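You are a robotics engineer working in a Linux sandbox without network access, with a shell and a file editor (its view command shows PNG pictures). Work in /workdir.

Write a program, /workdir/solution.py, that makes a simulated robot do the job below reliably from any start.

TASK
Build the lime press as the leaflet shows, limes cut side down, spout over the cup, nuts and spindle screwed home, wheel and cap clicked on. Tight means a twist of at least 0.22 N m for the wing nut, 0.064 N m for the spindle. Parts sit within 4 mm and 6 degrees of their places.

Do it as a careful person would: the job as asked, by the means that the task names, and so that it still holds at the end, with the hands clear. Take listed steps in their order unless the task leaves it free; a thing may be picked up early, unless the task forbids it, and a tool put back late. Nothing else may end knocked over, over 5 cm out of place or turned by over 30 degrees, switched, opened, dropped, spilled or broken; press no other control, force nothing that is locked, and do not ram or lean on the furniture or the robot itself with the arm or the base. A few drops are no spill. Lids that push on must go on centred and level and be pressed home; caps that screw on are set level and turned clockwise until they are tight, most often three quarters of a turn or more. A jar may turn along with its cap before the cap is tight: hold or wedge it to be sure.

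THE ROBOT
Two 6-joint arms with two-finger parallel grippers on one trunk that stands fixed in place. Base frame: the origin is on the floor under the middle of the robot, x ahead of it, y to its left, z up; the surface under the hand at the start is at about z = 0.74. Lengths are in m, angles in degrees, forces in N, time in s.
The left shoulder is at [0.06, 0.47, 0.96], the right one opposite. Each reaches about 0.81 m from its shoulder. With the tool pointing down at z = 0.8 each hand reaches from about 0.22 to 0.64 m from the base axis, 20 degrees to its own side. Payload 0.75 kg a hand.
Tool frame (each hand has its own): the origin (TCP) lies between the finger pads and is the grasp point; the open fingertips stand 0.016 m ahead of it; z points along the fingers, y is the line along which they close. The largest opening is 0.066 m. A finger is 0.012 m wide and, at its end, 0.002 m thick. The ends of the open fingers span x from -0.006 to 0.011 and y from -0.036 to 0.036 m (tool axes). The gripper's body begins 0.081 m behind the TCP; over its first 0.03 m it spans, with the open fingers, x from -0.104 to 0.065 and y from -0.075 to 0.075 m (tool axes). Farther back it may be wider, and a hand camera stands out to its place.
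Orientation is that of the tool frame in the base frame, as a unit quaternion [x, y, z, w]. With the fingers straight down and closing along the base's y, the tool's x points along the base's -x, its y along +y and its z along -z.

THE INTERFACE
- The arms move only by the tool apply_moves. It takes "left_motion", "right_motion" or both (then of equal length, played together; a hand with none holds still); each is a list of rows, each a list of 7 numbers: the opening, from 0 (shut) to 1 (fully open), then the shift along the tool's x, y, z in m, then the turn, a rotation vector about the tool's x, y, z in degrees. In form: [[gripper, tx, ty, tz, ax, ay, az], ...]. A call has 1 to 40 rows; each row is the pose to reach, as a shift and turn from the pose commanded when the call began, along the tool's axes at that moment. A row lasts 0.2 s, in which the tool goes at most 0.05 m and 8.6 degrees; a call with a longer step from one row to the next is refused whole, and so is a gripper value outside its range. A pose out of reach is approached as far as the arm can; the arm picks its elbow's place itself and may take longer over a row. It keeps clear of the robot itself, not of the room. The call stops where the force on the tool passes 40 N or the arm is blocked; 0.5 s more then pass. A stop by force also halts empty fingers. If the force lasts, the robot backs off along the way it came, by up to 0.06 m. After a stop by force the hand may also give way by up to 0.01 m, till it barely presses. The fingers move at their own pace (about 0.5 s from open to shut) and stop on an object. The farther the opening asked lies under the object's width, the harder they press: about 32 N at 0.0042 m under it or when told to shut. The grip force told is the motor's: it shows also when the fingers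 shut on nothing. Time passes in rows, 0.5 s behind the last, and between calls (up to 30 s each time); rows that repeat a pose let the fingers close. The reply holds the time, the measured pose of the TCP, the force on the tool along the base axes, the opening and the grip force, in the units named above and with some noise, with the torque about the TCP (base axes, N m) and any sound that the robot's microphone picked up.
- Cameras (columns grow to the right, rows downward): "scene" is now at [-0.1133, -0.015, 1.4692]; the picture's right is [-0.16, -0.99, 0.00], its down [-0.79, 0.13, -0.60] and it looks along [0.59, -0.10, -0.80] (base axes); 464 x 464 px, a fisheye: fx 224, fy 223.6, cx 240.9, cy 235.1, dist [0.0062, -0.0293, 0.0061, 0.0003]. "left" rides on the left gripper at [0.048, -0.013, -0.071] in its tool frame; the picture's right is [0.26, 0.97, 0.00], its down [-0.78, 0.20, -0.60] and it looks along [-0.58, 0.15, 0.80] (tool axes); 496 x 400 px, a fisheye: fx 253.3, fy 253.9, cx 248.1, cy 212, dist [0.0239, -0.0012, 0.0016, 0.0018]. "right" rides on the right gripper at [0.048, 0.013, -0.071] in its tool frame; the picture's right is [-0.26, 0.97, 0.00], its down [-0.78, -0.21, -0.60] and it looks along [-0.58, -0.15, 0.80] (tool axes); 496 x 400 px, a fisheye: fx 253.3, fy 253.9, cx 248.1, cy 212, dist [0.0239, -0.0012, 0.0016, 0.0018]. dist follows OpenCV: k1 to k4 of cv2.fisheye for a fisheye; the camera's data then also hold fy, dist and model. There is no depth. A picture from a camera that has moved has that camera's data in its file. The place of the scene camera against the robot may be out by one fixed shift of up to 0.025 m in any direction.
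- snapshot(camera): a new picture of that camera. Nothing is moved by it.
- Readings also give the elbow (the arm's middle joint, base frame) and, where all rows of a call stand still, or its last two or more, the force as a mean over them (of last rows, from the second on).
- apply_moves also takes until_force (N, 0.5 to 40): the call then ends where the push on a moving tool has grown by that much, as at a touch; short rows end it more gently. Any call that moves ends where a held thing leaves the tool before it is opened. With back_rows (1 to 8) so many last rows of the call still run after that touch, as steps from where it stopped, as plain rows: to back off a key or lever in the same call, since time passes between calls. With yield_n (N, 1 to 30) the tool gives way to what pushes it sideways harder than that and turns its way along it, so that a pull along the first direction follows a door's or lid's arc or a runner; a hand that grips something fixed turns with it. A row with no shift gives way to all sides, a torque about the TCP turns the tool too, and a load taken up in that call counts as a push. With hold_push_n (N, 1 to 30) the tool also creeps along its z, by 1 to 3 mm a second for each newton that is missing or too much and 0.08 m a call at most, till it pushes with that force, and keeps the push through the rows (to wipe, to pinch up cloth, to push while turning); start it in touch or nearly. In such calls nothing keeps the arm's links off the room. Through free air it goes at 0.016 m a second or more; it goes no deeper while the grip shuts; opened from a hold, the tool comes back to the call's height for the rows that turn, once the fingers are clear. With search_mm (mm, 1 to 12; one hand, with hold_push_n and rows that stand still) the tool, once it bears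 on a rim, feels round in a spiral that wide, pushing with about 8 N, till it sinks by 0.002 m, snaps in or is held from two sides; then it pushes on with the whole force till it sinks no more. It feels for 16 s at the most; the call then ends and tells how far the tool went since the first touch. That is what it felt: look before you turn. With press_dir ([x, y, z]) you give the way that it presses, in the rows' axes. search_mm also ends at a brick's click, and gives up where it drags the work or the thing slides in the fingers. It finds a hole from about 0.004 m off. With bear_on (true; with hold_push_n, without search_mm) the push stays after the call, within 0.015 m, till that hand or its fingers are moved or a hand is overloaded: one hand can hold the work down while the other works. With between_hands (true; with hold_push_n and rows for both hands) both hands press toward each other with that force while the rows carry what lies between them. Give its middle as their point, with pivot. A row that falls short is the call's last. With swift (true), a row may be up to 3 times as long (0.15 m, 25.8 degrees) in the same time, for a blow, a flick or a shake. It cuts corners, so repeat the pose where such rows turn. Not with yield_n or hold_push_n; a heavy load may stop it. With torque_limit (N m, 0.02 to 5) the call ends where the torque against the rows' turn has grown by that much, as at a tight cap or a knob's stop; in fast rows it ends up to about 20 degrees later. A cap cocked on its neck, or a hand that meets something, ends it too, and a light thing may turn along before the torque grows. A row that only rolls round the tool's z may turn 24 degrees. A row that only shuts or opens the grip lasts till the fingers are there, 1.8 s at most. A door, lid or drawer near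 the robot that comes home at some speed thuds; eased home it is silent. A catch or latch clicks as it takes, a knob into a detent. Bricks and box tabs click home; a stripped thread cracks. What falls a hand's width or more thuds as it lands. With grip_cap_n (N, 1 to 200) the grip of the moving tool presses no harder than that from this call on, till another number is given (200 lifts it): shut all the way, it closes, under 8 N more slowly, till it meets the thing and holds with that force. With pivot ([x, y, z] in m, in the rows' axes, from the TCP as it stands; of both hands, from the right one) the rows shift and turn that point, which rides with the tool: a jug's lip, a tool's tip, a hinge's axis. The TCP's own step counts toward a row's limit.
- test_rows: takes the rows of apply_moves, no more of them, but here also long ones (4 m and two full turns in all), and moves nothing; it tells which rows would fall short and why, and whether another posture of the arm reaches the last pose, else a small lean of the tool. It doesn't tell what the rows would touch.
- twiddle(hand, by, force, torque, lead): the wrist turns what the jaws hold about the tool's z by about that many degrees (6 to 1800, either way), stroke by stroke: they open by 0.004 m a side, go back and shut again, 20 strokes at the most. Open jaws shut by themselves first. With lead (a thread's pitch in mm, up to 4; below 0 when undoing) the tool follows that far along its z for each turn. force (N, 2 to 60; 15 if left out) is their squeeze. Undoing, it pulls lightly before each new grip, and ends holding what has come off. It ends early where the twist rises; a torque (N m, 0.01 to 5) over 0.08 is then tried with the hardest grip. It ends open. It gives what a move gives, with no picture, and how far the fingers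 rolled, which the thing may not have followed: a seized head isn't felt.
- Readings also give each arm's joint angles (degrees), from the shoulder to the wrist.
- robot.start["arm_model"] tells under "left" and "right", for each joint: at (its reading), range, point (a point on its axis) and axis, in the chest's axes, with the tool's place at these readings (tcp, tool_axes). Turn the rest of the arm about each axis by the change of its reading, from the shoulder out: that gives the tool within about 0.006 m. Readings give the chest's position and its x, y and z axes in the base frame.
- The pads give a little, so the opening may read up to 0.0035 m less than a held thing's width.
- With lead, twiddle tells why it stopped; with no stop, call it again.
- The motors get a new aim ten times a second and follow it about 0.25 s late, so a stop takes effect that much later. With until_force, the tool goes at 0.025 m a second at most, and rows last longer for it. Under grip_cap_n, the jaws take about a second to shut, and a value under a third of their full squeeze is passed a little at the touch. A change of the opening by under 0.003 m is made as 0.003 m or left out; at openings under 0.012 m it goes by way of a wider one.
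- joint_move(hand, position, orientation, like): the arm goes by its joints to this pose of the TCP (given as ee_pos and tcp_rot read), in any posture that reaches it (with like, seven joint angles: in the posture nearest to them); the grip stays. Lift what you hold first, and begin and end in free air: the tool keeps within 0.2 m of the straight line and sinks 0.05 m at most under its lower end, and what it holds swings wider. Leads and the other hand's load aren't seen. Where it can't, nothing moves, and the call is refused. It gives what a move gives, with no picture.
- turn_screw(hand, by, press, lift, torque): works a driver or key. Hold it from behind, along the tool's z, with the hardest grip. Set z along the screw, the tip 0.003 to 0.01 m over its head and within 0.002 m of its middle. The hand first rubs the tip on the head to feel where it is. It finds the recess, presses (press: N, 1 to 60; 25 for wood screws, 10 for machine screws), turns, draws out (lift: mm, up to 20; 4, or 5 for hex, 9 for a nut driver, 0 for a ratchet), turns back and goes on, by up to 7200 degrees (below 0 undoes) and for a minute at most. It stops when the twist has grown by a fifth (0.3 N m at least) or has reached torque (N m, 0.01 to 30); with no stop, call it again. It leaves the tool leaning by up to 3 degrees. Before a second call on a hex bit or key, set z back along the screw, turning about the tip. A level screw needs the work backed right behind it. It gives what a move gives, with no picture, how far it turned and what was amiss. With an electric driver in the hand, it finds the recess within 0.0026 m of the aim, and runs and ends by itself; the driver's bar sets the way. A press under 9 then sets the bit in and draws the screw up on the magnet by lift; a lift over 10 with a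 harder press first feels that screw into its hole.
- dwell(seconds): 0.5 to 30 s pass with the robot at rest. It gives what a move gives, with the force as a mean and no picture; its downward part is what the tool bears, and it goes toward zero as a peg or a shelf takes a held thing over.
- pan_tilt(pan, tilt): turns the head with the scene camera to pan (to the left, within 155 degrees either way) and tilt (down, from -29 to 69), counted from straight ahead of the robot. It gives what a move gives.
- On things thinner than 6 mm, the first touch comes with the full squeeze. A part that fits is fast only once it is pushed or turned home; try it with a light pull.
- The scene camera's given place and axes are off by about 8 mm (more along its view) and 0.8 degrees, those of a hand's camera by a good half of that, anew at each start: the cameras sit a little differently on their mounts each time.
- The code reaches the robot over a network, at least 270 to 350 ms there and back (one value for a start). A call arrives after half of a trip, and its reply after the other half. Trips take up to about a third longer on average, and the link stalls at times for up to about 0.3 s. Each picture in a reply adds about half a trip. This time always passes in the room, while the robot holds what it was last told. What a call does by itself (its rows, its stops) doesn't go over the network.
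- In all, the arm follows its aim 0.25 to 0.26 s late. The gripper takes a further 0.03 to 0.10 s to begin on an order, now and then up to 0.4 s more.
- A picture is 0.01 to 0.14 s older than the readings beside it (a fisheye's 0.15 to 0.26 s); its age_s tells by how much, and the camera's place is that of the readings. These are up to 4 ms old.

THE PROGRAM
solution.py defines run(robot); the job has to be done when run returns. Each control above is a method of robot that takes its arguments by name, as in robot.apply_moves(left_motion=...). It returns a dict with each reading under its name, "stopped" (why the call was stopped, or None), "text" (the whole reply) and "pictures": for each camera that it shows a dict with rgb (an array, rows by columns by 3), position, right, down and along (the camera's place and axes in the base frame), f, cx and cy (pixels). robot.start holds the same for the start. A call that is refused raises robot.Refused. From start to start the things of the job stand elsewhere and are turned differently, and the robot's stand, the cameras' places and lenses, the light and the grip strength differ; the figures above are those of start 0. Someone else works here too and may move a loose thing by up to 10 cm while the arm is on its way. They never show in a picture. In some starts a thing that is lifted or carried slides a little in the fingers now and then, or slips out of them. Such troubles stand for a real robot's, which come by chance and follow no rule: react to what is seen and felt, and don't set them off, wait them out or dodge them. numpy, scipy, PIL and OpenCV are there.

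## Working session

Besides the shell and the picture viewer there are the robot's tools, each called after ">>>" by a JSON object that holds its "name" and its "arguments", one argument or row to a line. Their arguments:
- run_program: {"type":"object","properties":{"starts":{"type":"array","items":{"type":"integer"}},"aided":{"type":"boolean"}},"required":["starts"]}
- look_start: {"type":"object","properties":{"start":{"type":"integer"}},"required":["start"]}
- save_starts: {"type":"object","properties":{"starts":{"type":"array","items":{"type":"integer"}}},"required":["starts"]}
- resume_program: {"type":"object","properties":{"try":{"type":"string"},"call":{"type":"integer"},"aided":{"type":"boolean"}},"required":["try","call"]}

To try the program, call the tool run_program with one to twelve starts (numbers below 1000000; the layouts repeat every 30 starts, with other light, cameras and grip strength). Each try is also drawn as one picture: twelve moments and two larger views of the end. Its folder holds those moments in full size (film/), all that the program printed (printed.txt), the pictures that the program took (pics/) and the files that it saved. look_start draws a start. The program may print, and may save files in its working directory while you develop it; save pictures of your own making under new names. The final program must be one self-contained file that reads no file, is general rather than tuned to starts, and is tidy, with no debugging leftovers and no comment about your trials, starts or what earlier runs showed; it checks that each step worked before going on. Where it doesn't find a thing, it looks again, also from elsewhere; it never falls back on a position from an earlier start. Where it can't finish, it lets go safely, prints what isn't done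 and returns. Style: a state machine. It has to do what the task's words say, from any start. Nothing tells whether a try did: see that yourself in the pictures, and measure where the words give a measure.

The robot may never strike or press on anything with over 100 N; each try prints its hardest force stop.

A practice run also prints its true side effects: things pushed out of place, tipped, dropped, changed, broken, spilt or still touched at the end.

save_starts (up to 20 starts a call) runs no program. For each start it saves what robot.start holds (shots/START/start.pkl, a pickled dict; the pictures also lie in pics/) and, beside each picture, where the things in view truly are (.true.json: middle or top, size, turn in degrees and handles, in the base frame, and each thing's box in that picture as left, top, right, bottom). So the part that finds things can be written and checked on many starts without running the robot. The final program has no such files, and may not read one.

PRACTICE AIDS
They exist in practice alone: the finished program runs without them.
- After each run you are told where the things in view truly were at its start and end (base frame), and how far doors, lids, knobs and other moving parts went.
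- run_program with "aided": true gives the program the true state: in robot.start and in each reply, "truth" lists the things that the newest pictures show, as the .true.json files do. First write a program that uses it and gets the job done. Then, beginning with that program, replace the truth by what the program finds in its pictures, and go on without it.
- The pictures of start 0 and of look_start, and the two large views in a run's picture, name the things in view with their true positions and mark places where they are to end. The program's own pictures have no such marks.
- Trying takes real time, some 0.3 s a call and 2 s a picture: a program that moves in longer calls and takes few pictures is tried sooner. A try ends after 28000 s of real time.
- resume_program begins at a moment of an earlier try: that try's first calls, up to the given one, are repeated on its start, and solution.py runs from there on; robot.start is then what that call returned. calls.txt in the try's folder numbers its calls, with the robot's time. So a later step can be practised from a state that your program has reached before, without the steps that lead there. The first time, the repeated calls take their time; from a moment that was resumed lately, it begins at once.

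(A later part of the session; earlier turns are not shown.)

View /workdir/tmp/a.png

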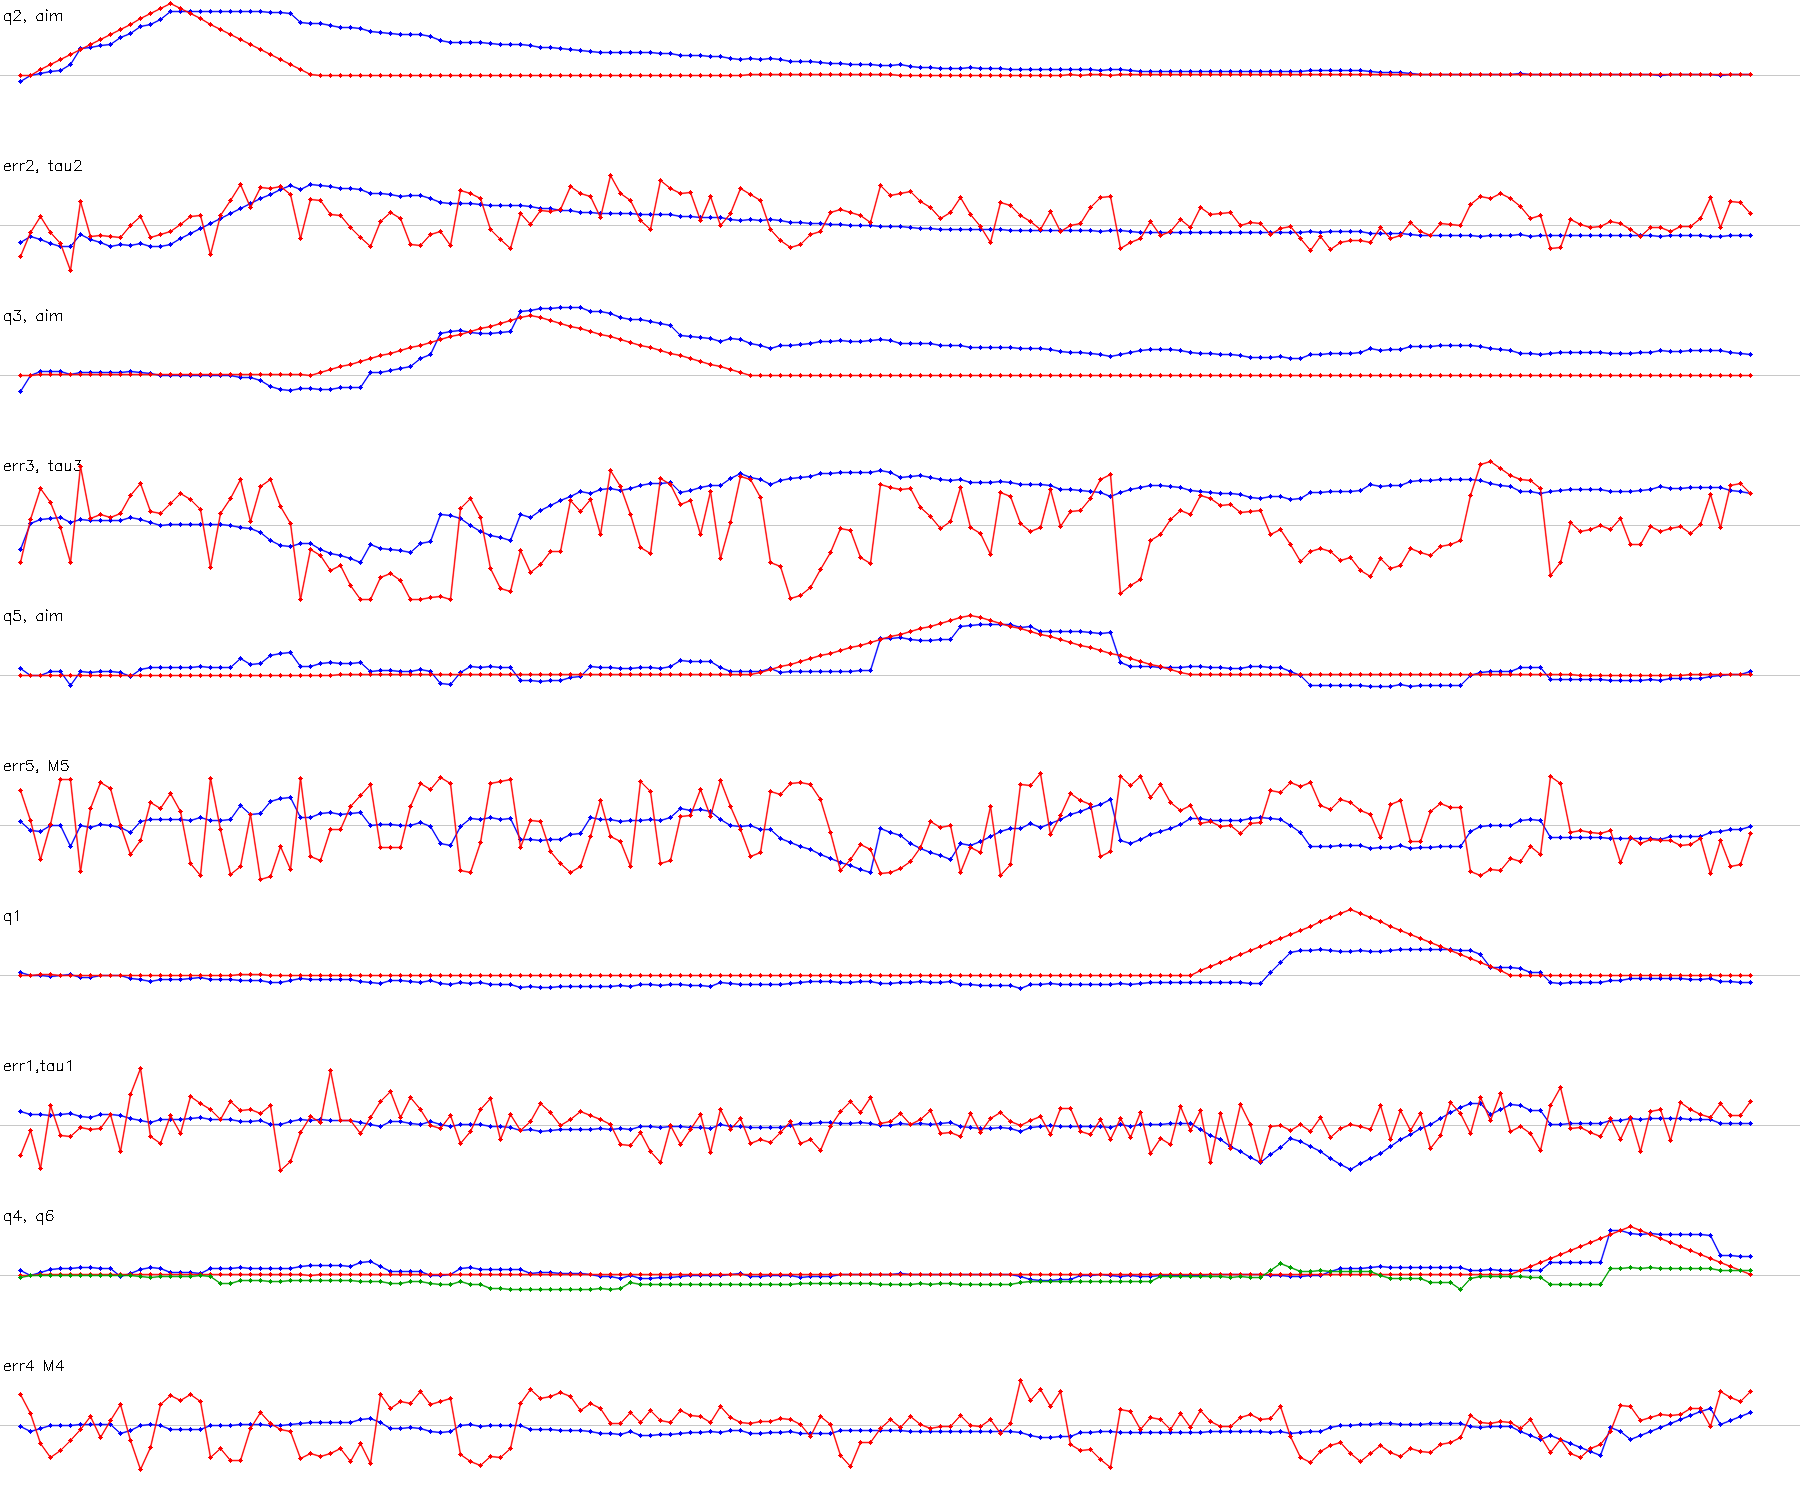

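```bash
cd /workdir && wc -l src/* && cat src/70_cell.py
```

```text
  119 src/00_head.py
  198 src/10_arm.py
  108 src/15_shapes.py
   83 src/16_parts.py
  135 src/20_view.py
  118 src/30_calib.py
   91 src/40_fit.py
  242 src/50_find.py
   96 src/55_grasps.py
  303 src/60_plan.py
  174 src/70_cell.py
  245 src/80_job.py
 1912 total


# ---------------------------------------------------------------- the work cell: moving and looking

SIGHT = unit(np.array([-0.3, 0, 0.95]))
SEEN = 0.2


def refit(thing, views, others, spread):
    """Fits a thing anew to close views and gives the score; a round thing keeps its turn about its axis."""
    near = [other for other in others if other is not thing
            and length(other.middle - thing.middle) < 0.08 + thing.kind.radius + other.kind.radius]
    frame, score = fit_pose(thing.kind, thing.frame, views, spread, near)
    if len(symmetries(thing.name)) > 2:
        frame[:3, :3] = swung(thing.frame[:3, :3], frame[:3, 2])
    thing.frame = frame
    return score


def stand_upright(thing, views, others):
    """A small thing that seems nearly upright is taken to be so."""
    if thing.kind.radius < 0.025 and angle_between(thing.frame[:3, 2], Z) < 6 * DEG:
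        thing.frame = pose(thing.middle, swung(thing.frame[:3, :3], Z)) @ pose(-thing.kind.middle)
        refit(thing, views, others, freedom(1, 1, 0, 3))


class Cell:
    """The arms and what is known of the things on the table."""

    def __init__(self, robot):
        self.robot = robot
        self.arms = [Arm(robot, "left"), Arm(robot, "right")]
        self.things, self.area = [], WORK_AREA.copy()
        self.held, self.in_hand = None, None

    def named(self, name):
        return [thing for thing in self.things if thing.name == name]

    @property
    def base(self):
        return self.named("base")[0]

    def besides(self, *things):
        return [thing for thing in self.things if thing not in things]

    def terrain(self, *without):
        return Terrain(self.besides(self.held, *without), self.arms)

    def move(self, arm, path, **options):
        """Follows postures through free air; a stop or an emptied hand is trouble."""
        width = arm.opening
        stopped = arm.follow(path, **options)
        if self.held and arm.grip == 0:
            self.held.frame = arm.tool @ self.in_hand
            if arm.opening < max(width - 6 * MM, 0.8 * MM):
                dropped, self.held = self.held, None
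                raise Lost(dropped)
        if stopped:
            raise Failed(f"the {arm.side} arm was stopped: {stopped}")

    def go(self, arm, tool, step=0.015, rest=2):
        self.move(arm, arm.line(tool, step), rest=rest)

    def ease(self, arm, tool, heights, within=0.5 * MM):
        """Comes down through heights (mm) over a pose in small steps, each of which corrects the one before."""
        for height in heights:
            self.go(arm, shifted(tool, height * MM * Z), 0.002, rest=1)
        for _ in range(4):
            if length((arm.tool - tool)[:2, 3]) < within:
                break
            self.go(arm, shifted(tool, heights[-1] * MM * Z), 0.002, rest=1)

    def touch(self, arm, tool, step=0.002, rest=2):
        """Moves toward a pose that something may be in the way of."""
        self.move(arm, arm.line(tool, step), rest=rest, free=False)

    def load(self, arm):
        """Points of the hand and of what it holds, in the tool frame."""
        points = hand_points(arm.opening)
        if self.held and arm.grip == 0:
            surface = self.held.kind.points
            points = np.concatenate([points, carry(self.in_hand, surface[::len(surface) // 300 + 1])])
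        return points

    def travel(self, arm, tool, alone=True):
        """Takes an arm to a tool pose over everything in the way, the other arm being parked first."""
        if alone:
            self.park(self.arms[arm is self.arms[0]])
        self.move(arm, route(arm, arm.q, arm.solve(tool), self.terrain(), self.load(arm)), rest=3)

    def park(self, arm):
        if length(arm.tool[:3, 3] - parking(arm)[:3, 3]) > 0.03:
            self.travel(arm, parking(arm), alone=False)

    def beside(self, arm, tool, rise):
        """A free pose above a tool pose and to one side of it, for a second angle of view."""
        shifts = np.array([(0, 0.03, 0), (0, -0.03, 0), (0.025, 0, 0), (-0.025, 0, 0), (0, 0, 0)]) @ tool[:3, :3].T
        tools = shifted(tool, shifts * [1, 1, 0] + rise * Z)
        q, cost = posture_cost(arm, tools, 0)
        able = np.isfinite(cost)
        cost[able] += 40 / (self.terrain().room(arm, q[able], self.load(arm)) + 1.001)
        return tools[np.argmin(cost + [0, 0, 1, 1, 4])]

    def look_at(self, point, distance, count=2, avoid=()):
        """Pictures of a point, from directions that differ from each other and from those to avoid."""
        axes = pointing_down(np.arange(0, 360, 20)[:, None] * DEG, np.array([-20, -5, 10, 25, 40]) * DEG)
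        axes, terrain, options = axes.reshape(-1, 3, 3), self.terrain(), []
        for arm, farther in itertools.product(self.arms, (0, 0.05, 0.1)):
            tools = pose(point - axes @ (SIGHT * (distance + farther) + arm.mount[:3, 3]), axes)
            q, cost = posture_cost(arm, tools, 0)
            able = np.flatnonzero(np.isfinite(cost))
            for index in able[terrain.room(arm, q[able], hand_points(FULL_OPENING)) == MARGINS[-1]]:
                line = point + np.linspace(0.015, distance + farther, 60)[:, None] * -(axes[index] @ SIGHT)
                options.append((cost[index] + 30 * farther + 4 * (terrain.gaps(line).min() < 0), arm, tools[index]))
        views, rays = [], list(avoid)
        while options and len(views) < count:
            _, arm, tool = min(options, key=lambda option: option[0] + sum(
                8 * max(1 - angle_between(option[2][:3, :3] @ SIGHT, ray) / (40 * DEG), 0) for ray in rays))
            options = [option for option in options if option[1] is arm]
            arm.grip = 1.0
            self.travel(arm, tool)
            views.append(arm.look())
            rays.append(tool[:3, :3] @ SIGHT)
        return views

    def inspect(self, thing, views=None):
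        """Finds from near by how a thing lies that is about at its known place."""
        views = views or self.look_at(thing.middle, 0.13 + thing.kind.radius)
        thing.score = judge(thing, views, self.things)
        if thing.score < SURE and thing.kind.radius < 0.05:
            thing.score = explore(thing, views, self.things)
        if thing.score < SURE:
            raise Lost(thing)

    def track_press(self, views, spread):
        """Fits the base anew and takes what is built on it along."""
        base, built = self.base, [thing for thing in self.things if thing.seat and thing is not self.held]
        before = base.frame
        if refit(base, views, self.things, spread) < SEEN:
            base.frame = before
            raise Lost(base)
        for thing in built:
            thing.frame = base.frame @ inverse(before) @ thing.frame

    def track_held(self, arm, view):
        """Fits how the held thing lies in the hand."""
        thing = self.held
        to_world = np.kron(np.eye(2), view.tool[:3, :3])
        for spread in ((2.5, 1.5, 1.2, 4, 4, 4), (8, 3, 8, 10, 20, 10)):
            thing.frame = view.tool @ self.in_hand
            score = refit(thing, [view], [], to_world @ np.diag(np.array(spread) * np.repeat([MM, DEG], 3)))
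            if score > SURE:
                self.in_hand = inverse(view.tool) @ thing.frame
                return
        thing.frame = view.tool @ self.in_hand


def parking(arm):
    return pose((0.3, 0.4 * arm.sign, 1.03), pointing_down())


def move_both(arms, paths):
    """Takes both arms along tool poses together."""
    rows = {}
    for arm, tools in zip(arms, paths):
        aims = arm.aims_for(arm.solve(np.array([*tools, tools[-1], tools[-1]])))
        rows[f"{arm.side}_motion"] = arm.rows(arm.tool_at(arm.aim), arm.tool_at(np.array(aims)))
        arm.aim = aims[-1]
    reply = arms[0].robot.apply_moves(**rows)
    for arm in arms:
        arm.take_reading(reply)
        if reply["stopped"]:
            arm.lose_aim()
    return reply["stopped"]
```

```bash
cd /workdir && cat src/80_job.py && cat exp/common.py exp/full.py
```

```text
# ---------------------------------------------------------------- the job, as a state machine

SURVEY = [(0.30, 0.40, 0.96, 0, 0, 0), (0.45, 0.43, 0.87, 35, 0, -20), (0.54, 0.40, 0.96, 0, 12, 0),
          (0.42, 0.36, 0.90, -95, 0, 0), (0.47, 0.24, 1.0, -15, 8, 0), (0.36, 0.27, 0.99, -30, -15, 20),
          (0.30, 0.12, 1.0, -20, 0, 0), (0.36, 0.04, 1.02, -50, 25, 0)]
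EVERYTHING = [name for name in KINDS for _ in range(COUNTS.get(name, 1))]
HOPS = np.array([(0, 0), (0, 0), (1, 0), (-1, 0), (0, 1), (0, -1), (2, 0), (-2, 0),
                 (1, 1), (-1, -1), (1, -1), (-1, 1)]) * 0.9 * MM


class Job(Cell):
    """Each state does one step, checks it and returns the next state."""

    def __init__(self, robot):
        super().__init__(robot)
        self.views, self.transfer, self.way = [], None, None
        self.troubles = 0

    def run(self):
        state = self.survey
        while state:
            state = self.step(state)

    def step(self, state):
        try:
            return state()
        except (Failed, self.robot.Refused) as trouble:
            print(f"{state.__name__}: {trouble}")
            self.trouble = trouble
            return None

    def missing(self):
        names = list(EVERYTHING)
        for thing in self.things:
            names.remove(thing.name)
        return names

    def survey(self):
        """Looks the table over with both hand cameras and calibrates the arms by these pictures."""
        for arm in self.arms:
            arm.jump(arm.solve(parking(arm)))
        self.views = []
        for arm in self.arms:
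            for x, y, z, yaw, lean, roll in SURVEY:
                if z > 0.98 > arm.tool[2, 3]:
                    self.go(arm, shifted(arm.tool, 0.08 * Z), 0.02, rest=0)
                axes = pointing_down(yaw * arm.sign * DEG, lean * DEG, roll * arm.sign * DEG)
                self.go(arm, pose((x, y * arm.sign, z), axes), 0.03, rest=3)
                self.views.append(arm.look())
            self.go(arm, parking(arm), 0.03)
        calibrate(self.arms, self.views)
        self.area[0, 0] = table_edge(self.views)
        return self.locate

    def locate(self):
        """Finds what is missing in the latest views and takes a close look at what is doubtful."""
        found = find(self.missing(), self.views, self.things, np.array([[self.area[0, 0] - 0.03, WORK_AREA[0, 1]], WORK_AREA[1]]))
        self.things += found
        sideways = np.concatenate([thing.points[:, 1] for thing in self.things])
        self.area = np.array([[self.area[0, 0], sideways.min()], [0.76, sideways.max() + 0.17]])
        for thing in found:
            if thing.score < 0.3 and thing.name not in FIXTURES:
                try:
                    self.inspect(thing)
                except Lost:
                    self.things.remove(thing)
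        return self.choose

    def choose(self):
        """Decides on the next step."""
        seat = next((seat for seat in SEATS if not any(thing.seat is seat for thing in self.things)), None)
        if seat is None:
            return self.finish
        if not np.isfinite(base_awkwardness(self.base.frame, self.arms[0])) and seat is SEATS[0]:
            if self.way is None:
                self.way = plan_drag(self.base, self.things, self.arms, self.area)
            in_the_way = [thing for thing in self.things
                          if thing.name not in (*FIXTURES, "base") and swept(self.way, thing.points).any()]
            if not in_the_way:
                return self.drag
            return self.plan(in_the_way[0], next(seat for seat in SEATS if seat.name == in_the_way[0].name), False)
        loose = [thing for thing in self.named(seat.name) if not thing.seat]
        return self.plan(min(loose, key=lambda thing: length(thing.middle - self.base.middle)), seat, True)

    def plan(self, thing, seat, at_once):
        terrain = self.terrain(thing)
        taken = (terrain.maps[0] > 0) | (not at_once and swept_cells(self.way))
        staging = staging_frames(thing, self.arms, taken, self.area)
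        self.transfer = plan_transfer(thing, seat, self.base, self.arms, terrain, staging, at_once)
        return self.pick

    def drag(self):
        """Slides the base by its two rods to where the left arm reaches all of it from above."""
        way, self.way, base = self.way, None, self.base
        _, holds = rod_holds(way, self.arms, self.terrain(base))
        if holds is None:
            raise Failed("the rods can't be reached")
        tools = []
        for arm, hold in zip(self.arms, holds):
            arm.grip = 0.5
            self.travel(arm, shifted(base.frame @ hold, 0.05 * Z), alone=arm is self.arms[0])
            self.track_press([arm.look()], freedom(8, 3, 0.7, 2))
            tools.append(base.frame @ hold)
        for arm, tool in zip(self.arms, tools):
            self.ease(arm, tool, (8, 0), 1.5 * MM)
            arm.set_opening(0)
        stopped = any(abs(arm.opening - 7.6 * MM) > 3 * MM for arm in self.arms)
        steps = slide(way[0], way[-1], 30) @ inverse(way[0])
        steps = np.array([steps[0]] * 4 + [*steps] + [steps[-1]] * 3)
        steps[1:-1, 2, 3] += np.minimum(0.005 * np.minimum(np.arange(1, 36), np.arange(35, 0, -1) * 2), 0.018)
        stopped = stopped or move_both(self.arms, [steps @ tool for tool in tools])
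        if not stopped:
            base.frame = way[-1]
        for arm in self.arms:
            arm.set_opening(0.03)
        for arm in self.arms:
            self.go(arm, shifted(arm.tool, 0.05 * Z))
        self.track_press([self.arms[0].look()], freedom(20, 3, 0.7, 8))
        self.park(self.arms[1])
        return self.choose

    def pick(self):
        """Looks at the thing from two places, grips it and lifts it."""
        arm, thing, grasp = self.transfer.arm, self.transfer.thing, self.transfer.grasp
        hold, planned = self.transfer.start_turn @ grasp.tool, thing.frame
        tool = planned @ hold
        over = (thing.points[:, 2].max() - carry(tool, FINGER_END * MM * Z)[2] + 0.01) * Z
        terrain, q = self.terrain(thing), arm.solve(tool)[None]
        gap = max(np.linspace(TIGHT_GAP, FINGER_GAP, 4), key=lambda gap: min(
            gap, (terrain.room(arm, q, hand_points(opening_for(grasp, gap)))[0] + 2) * MM))
        arm.grip = 1.0
        self.travel(arm, self.beside(arm, shifted(tool, over), 0.015))
        views = [arm.look()]
        if refit(thing, views, self.things, freedom(8, 3, 8, 10)) < SEEN:
            thing.frame = planned
        arm.grip = opening_for(grasp, gap) / FULL_OPENING
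        self.go(arm, shifted(tool, over + (thing.frame - planned)[:3, 3] * [1, 1, 0]), rest=3)
        views.append(arm.look())
        if refit(thing, views, self.things, freedom(3, 4, 6, 6)) < SEEN:
            thing.frame = planned
            raise Lost(thing)
        stand_upright(thing, views, self.things)
        tool = thing.frame @ hold
        self.ease(arm, tool, over[2] / MM - np.array([3, 6]), 1 * MM)
        self.ease(arm, tool, (5, 2.5), 1 * MM)
        self.touch(arm, tool)
        before = arm.tool
        arm.set_opening(0)
        if abs(arm.opening + 1 * MM - grasp.width) > 3.5 * MM or arm.opening < 0.5 * MM:
            raise Failed(f"the {thing.name} isn't gripped")
        self.in_hand = inverse(before) @ thing.frame @ self.transfer.start_turn
        self.in_hand[1, 3] -= carry(self.in_hand, carry(grasp.tool, (PAD_MIDDLE * MM, 0, 0.01)))[1]
        self.held, thing.seat = thing, None
        self.go(arm, shifted(tool, 0.03 * Z), 0.008, rest=3)
        self.track_held(arm, arm.look())
        return self.insert if self.transfer.seat else self.put_down

    def let_go(self, arm, gap, rise):
        """Opens the fingers a little and draws the hand straight up."""
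        thing, self.held = self.held, None
        thing.frame = arm.tool @ self.in_hand
        arm.set_opening(min(max(arm.opening, self.transfer.grasp.width) + 2 * gap, FULL_OPENING))
        self.go(arm, shifted(arm.tool, rise * Z), 0.01, rest=3)

    def put_down(self):
        """Sets the held thing on a free place of the table."""
        arm, thing, goal = self.transfer.arm, self.held, self.transfer.goal
        self.travel(arm, shifted(goal @ inverse(self.in_hand), 0.025 * Z))
        self.track_held(arm, arm.look())
        tool = goal @ inverse(self.in_hand)
        self.go(arm, shifted(tool, 8 * MM * Z), 0.006)
        self.ease(arm, tool, [4], 1.5 * MM)
        self.touch(arm, shifted(tool, -1.5 * MM * Z))
        self.let_go(arm, TIGHT_GAP, 0.04)
        thing.frame = goal
        if refit(thing, [arm.look()], self.things, freedom(5, 2, 4, 10)) < SEEN:
            raise Lost(thing)
        return self.choose

    def aim_at_seat(self, arm, views, spread):
        """The frame that the held thing is to get, by fresh fits of it, the press and the part it goes into."""
        seat = self.transfer.seat
        self.track_held(arm, views[-1])
        self.track_press(views, spread)
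        goal = seat.on(self.base) @ self.transfer.end_turn
        for guide in self.named(seat.guide):
            refit(guide, views, self.things, freedom(1.5, 0.7, 0.3, 0.3))
            goal[:2, 3] += (guide.frame - guide.seat.on(self.base))[:2, 3]
        return goal

    def insert(self):
        """Brings the held thing over its seat, lines it up by sight and lowers it in."""
        arm, thing, seat = self.transfer.arm, self.held, self.transfer.seat

        def tool(height, shift=np.zeros(3)):
            return goal @ pose(height * MM * Z) @ inverse(self.in_hand) @ pose(shift)

        goal = seat.on(self.base) @ self.transfer.end_turn
        self.travel(arm, self.beside(arm, tool(seat.entry + 10), 0.018))
        views = [arm.look()]
        goal = self.aim_at_seat(arm, views, freedom(8, 4, 0.7, 2))
        probe = max(seat.release, seat.entry - 5)
        for hop in HOPS:
            shift = np.array([*hop, 0])
            self.go(arm, tool(seat.entry + 9), 0.008, rest=3)
            views = [views[0], arm.look()]
            goal = self.aim_at_seat(arm, views, freedom(1.5, 1.5, 0.4, 0.5))
            self.ease(arm, tool(seat.entry, shift), (6, 4, 2))
            self.touch(arm, tool(probe - 1, shift))
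            if carry(inverse(goal), thing.frame[:3, 3])[2] / MM < (seat.entry + probe) / 2:
                break
        else:
            raise Failed(f"the {thing.name} doesn't go in")
        if probe > seat.release:
            self.touch(arm, tool(seat.release - 1, shift), 0.004)
        if thing.name in ("nut", "spindle", "wheel", "cap"):
            return None
        self.let_go(arm, RELEASE_GAP if thing.name == "lime" else TIGHT_GAP, (seat.entry - seat.release + 25) * MM)
        return self.check

    def check(self):
        """Looks whether the thing sits in its seat."""
        arm, thing, seat = self.transfer.arm, self.transfer.thing, self.transfer.seat
        arm.set_opening(FULL_OPENING)
        views = [arm.look()]
        self.travel(arm, self.beside(arm, arm.tool, 0.005))
        views.append(arm.look())
        self.track_press(views, freedom(3, 2, 0.5, 1))
        thing.frame = seat.on(self.base) @ self.transfer.end_turn
        if refit(thing, views, self.things, freedom(5, 6, 6, 6)) < SEEN:
            raise Lost(thing)
        off = inverse(seat.on(self.base) @ self.transfer.end_turn) @ thing.frame
        if length(off[:3, 3]) < 3 * MM and length(rotation_vector(off[:3, :3])) < 4.5 * DEG:
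            thing.seat = seat
        return self.choose

    def finish(self):
        for arm in self.arms:
            self.park(arm)


def run(robot):
    Job(robot).run()
# ---- practice harness
import dev,time,pickle,os,json,traceback
np.set_printoptions(precision=1,suppress=True,linewidth=200)
TR=open('trace.txt','w');JOB=None;FITS=open('fits.pkl','wb')
def say(*a):
    r=JOB.robot;print(f'{r.n} {max(x.reply["clock"] for x in JOB.arms):.0f}s',*a,file=TR,flush=True)
def sounds(arm):
    return [l for l in arm.reply['text'].split('\n') if l and not l.startswith(('left','right','clock','chest','head'))]
_look=Arm.look
def look(arm):
    v=_look(arm);v.n=JOB.robot.n;return v
Arm.look=look
_refit=refit
def refit(thing,views,others,spread):
    f0=thing.frame;t0=time.process_time();s=_refit(thing,views,others,spread);T=views[-1].tool
    d=carry(thing.frame,thing.kind.middle)-carry(f0,thing.kind.middle);r=rotation_vector(thing.frame[:3,:3]@f0[:3,:3].T)
    held=thing is JOB.held
    say('   fit','HELD' if held else '',thing.name,[v.n for v in views],f'{s:.2f}',T[:3,:3].T@d*1e3,T[:3,:3].T@r/DEG,f'{time.process_time()-t0:.1f}s')
    pickle.dump(dict(name=thing.name,held=held,views=[(v.n,v.frame,v.tool,v.opening,v.arm.side,v.arm.mount) for v in views],start=f0,frame=thing.frame,score=s,spread=spread,others=[(o.name,o.frame) for o in others if o is not thing]),FITS);FITS.flush()
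    return s
_follow=Arm.follow
def follow(arm,path,rest=1,free=True,**kw):
    st=_follow(arm,path,rest,free,**kw);g=arm.tool_at(np.asarray(path)[-1]);e=inverse(g)@arm.tool
    say('  ',arm.side[0],len(path),'' if free else 'TOUCH',g[:3,3]*1e3,'err',e[:3,3]*1e3,rotation_vector(e[:3,:3])/DEG,'F',arm.force,f'op{arm.opening*1e3:.1f}',st or '',sounds(arm) or '')
    return st
Arm.follow=follow
_open=Arm.set_opening
def set_opening(arm,w,*a,**kw):
    t=arm.tool;_open(arm,w,*a,**kw);say('  ',arm.side[0],f'open {w*1e3:.1f} -> {arm.opening*1e3:.1f} sq{arm.squeeze:.0f} moved',(inverse(t)@arm.tool)[:3,3]*1e3,sounds(arm) or '')
Arm.set_opening=set_opening
def dump(job,state):
    class Pk(pickle.Pickler):
        def persistent_id(s,o):
            if o is job.robot: return 'robot'
            if isinstance(o,Seat): return ('seat',SEATS.index(o))
            if isinstance(o,(Arm,Thing,Transfer,Grasp,View,Lost,Failed)): return None
        def reducer_override(s,o):
            if isinstance(o,type) and o.__name__ in ('Arm','Thing','Transfer','Grasp','View'): return (dev.klass,(o.__name__,))
            return NotImplemented
    d={k:v for k,v in job.__dict__.items() if k not in('views','trouble') and not callable(v)}
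    Pk(open(f'ck_{job.robot.n}.pkl','wb')).dump((state.__name__ if state else None,d))
def restore(job,f):
    dev.CLASSES.update(Arm=Arm,Thing=Thing,Transfer=Transfer,Grasp=Grasp,View=View)
    class Un(pickle.Unpickler):
        def persistent_load(s,p): return job.robot if p=='robot' else SEATS[p[1]]
    name,d=Un(open(f,'rb')).load();job.__dict__.update(d)
    if 'clock' in job.robot.start:
        for a in job.arms: a.take_reading(job.robot.start)
    return getattr(job,name) if name else None
def begin(robot):
    global JOB
    cfg=json.load(open('/workdir/tmp/cfg.json'));robot=dev.Log(robot)
    if cfg.get('resume'):
        d=dev.rundir(cfg['resume'][0]);n=cfg['resume'][1]
        s0=dev.readlog(d)[0][3];s0=s0 if s0['pictures'] else pickle.load(open(d+'/s0.pkl','rb'));pickle.dump(s0,open('s0.pkl','wb'))
        now=robot.start;robot.start=s0;JOB=Job(robot);robot.start=now;robot.n=n
        return JOB,restore(JOB,f'{d}/ck_{n}.pkl'),cfg
    JOB=Job(robot);return JOB,JOB.survey,cfg
def drive(job,state,stop=lambda job,state:False):
    while state and not stop(job,state):
        t=job.transfer;t0=time.process_time()
        say('STATE',state.__name__,*((t.arm.side,t.thing.name,'seat' if t.seat else 'stage',f'w{t.grasp.width*1e3:.0f} lean{angle_between(t.grasp.tool[:3,2],-Z)/DEG:.0f}') if t and state.__name__ not in('choose','drag','locate','search') else ()))
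        try: name=state.__name__;state=job.step(state)
        except Exception: print(traceback.format_exc());say(traceback.format_exc());return None
        if name in('locate',): say([(t.name,round(t.score,2)) for t in job.things if t.score<.33],'missing',job.missing())
        if name=='check':
            off=inverse(t.seat.on(job.base)@t.end_turn)@t.thing.frame;say('CHECK',t.thing.name,off[:3,3]*1e3,rotation_vector(off[:3,:3])/DEG,bool(t.thing.seat))
        dump(job,state)
    return state
_print=print
def print(*a,**k):
    _print(*a,**k)
    if 'file' not in k and JOB: say('PRINT',*a)
def run(robot):
    job,state,cfg=begin(robot)
    drive(job,state,lambda job,state:state.__name__=='pick' and job.transfer.thing.name==cfg.get('until'))
    print('clock',job.arms[0].reply['clock'],'calls',job.robot.n,'cpu',round(time.process_time()))
```

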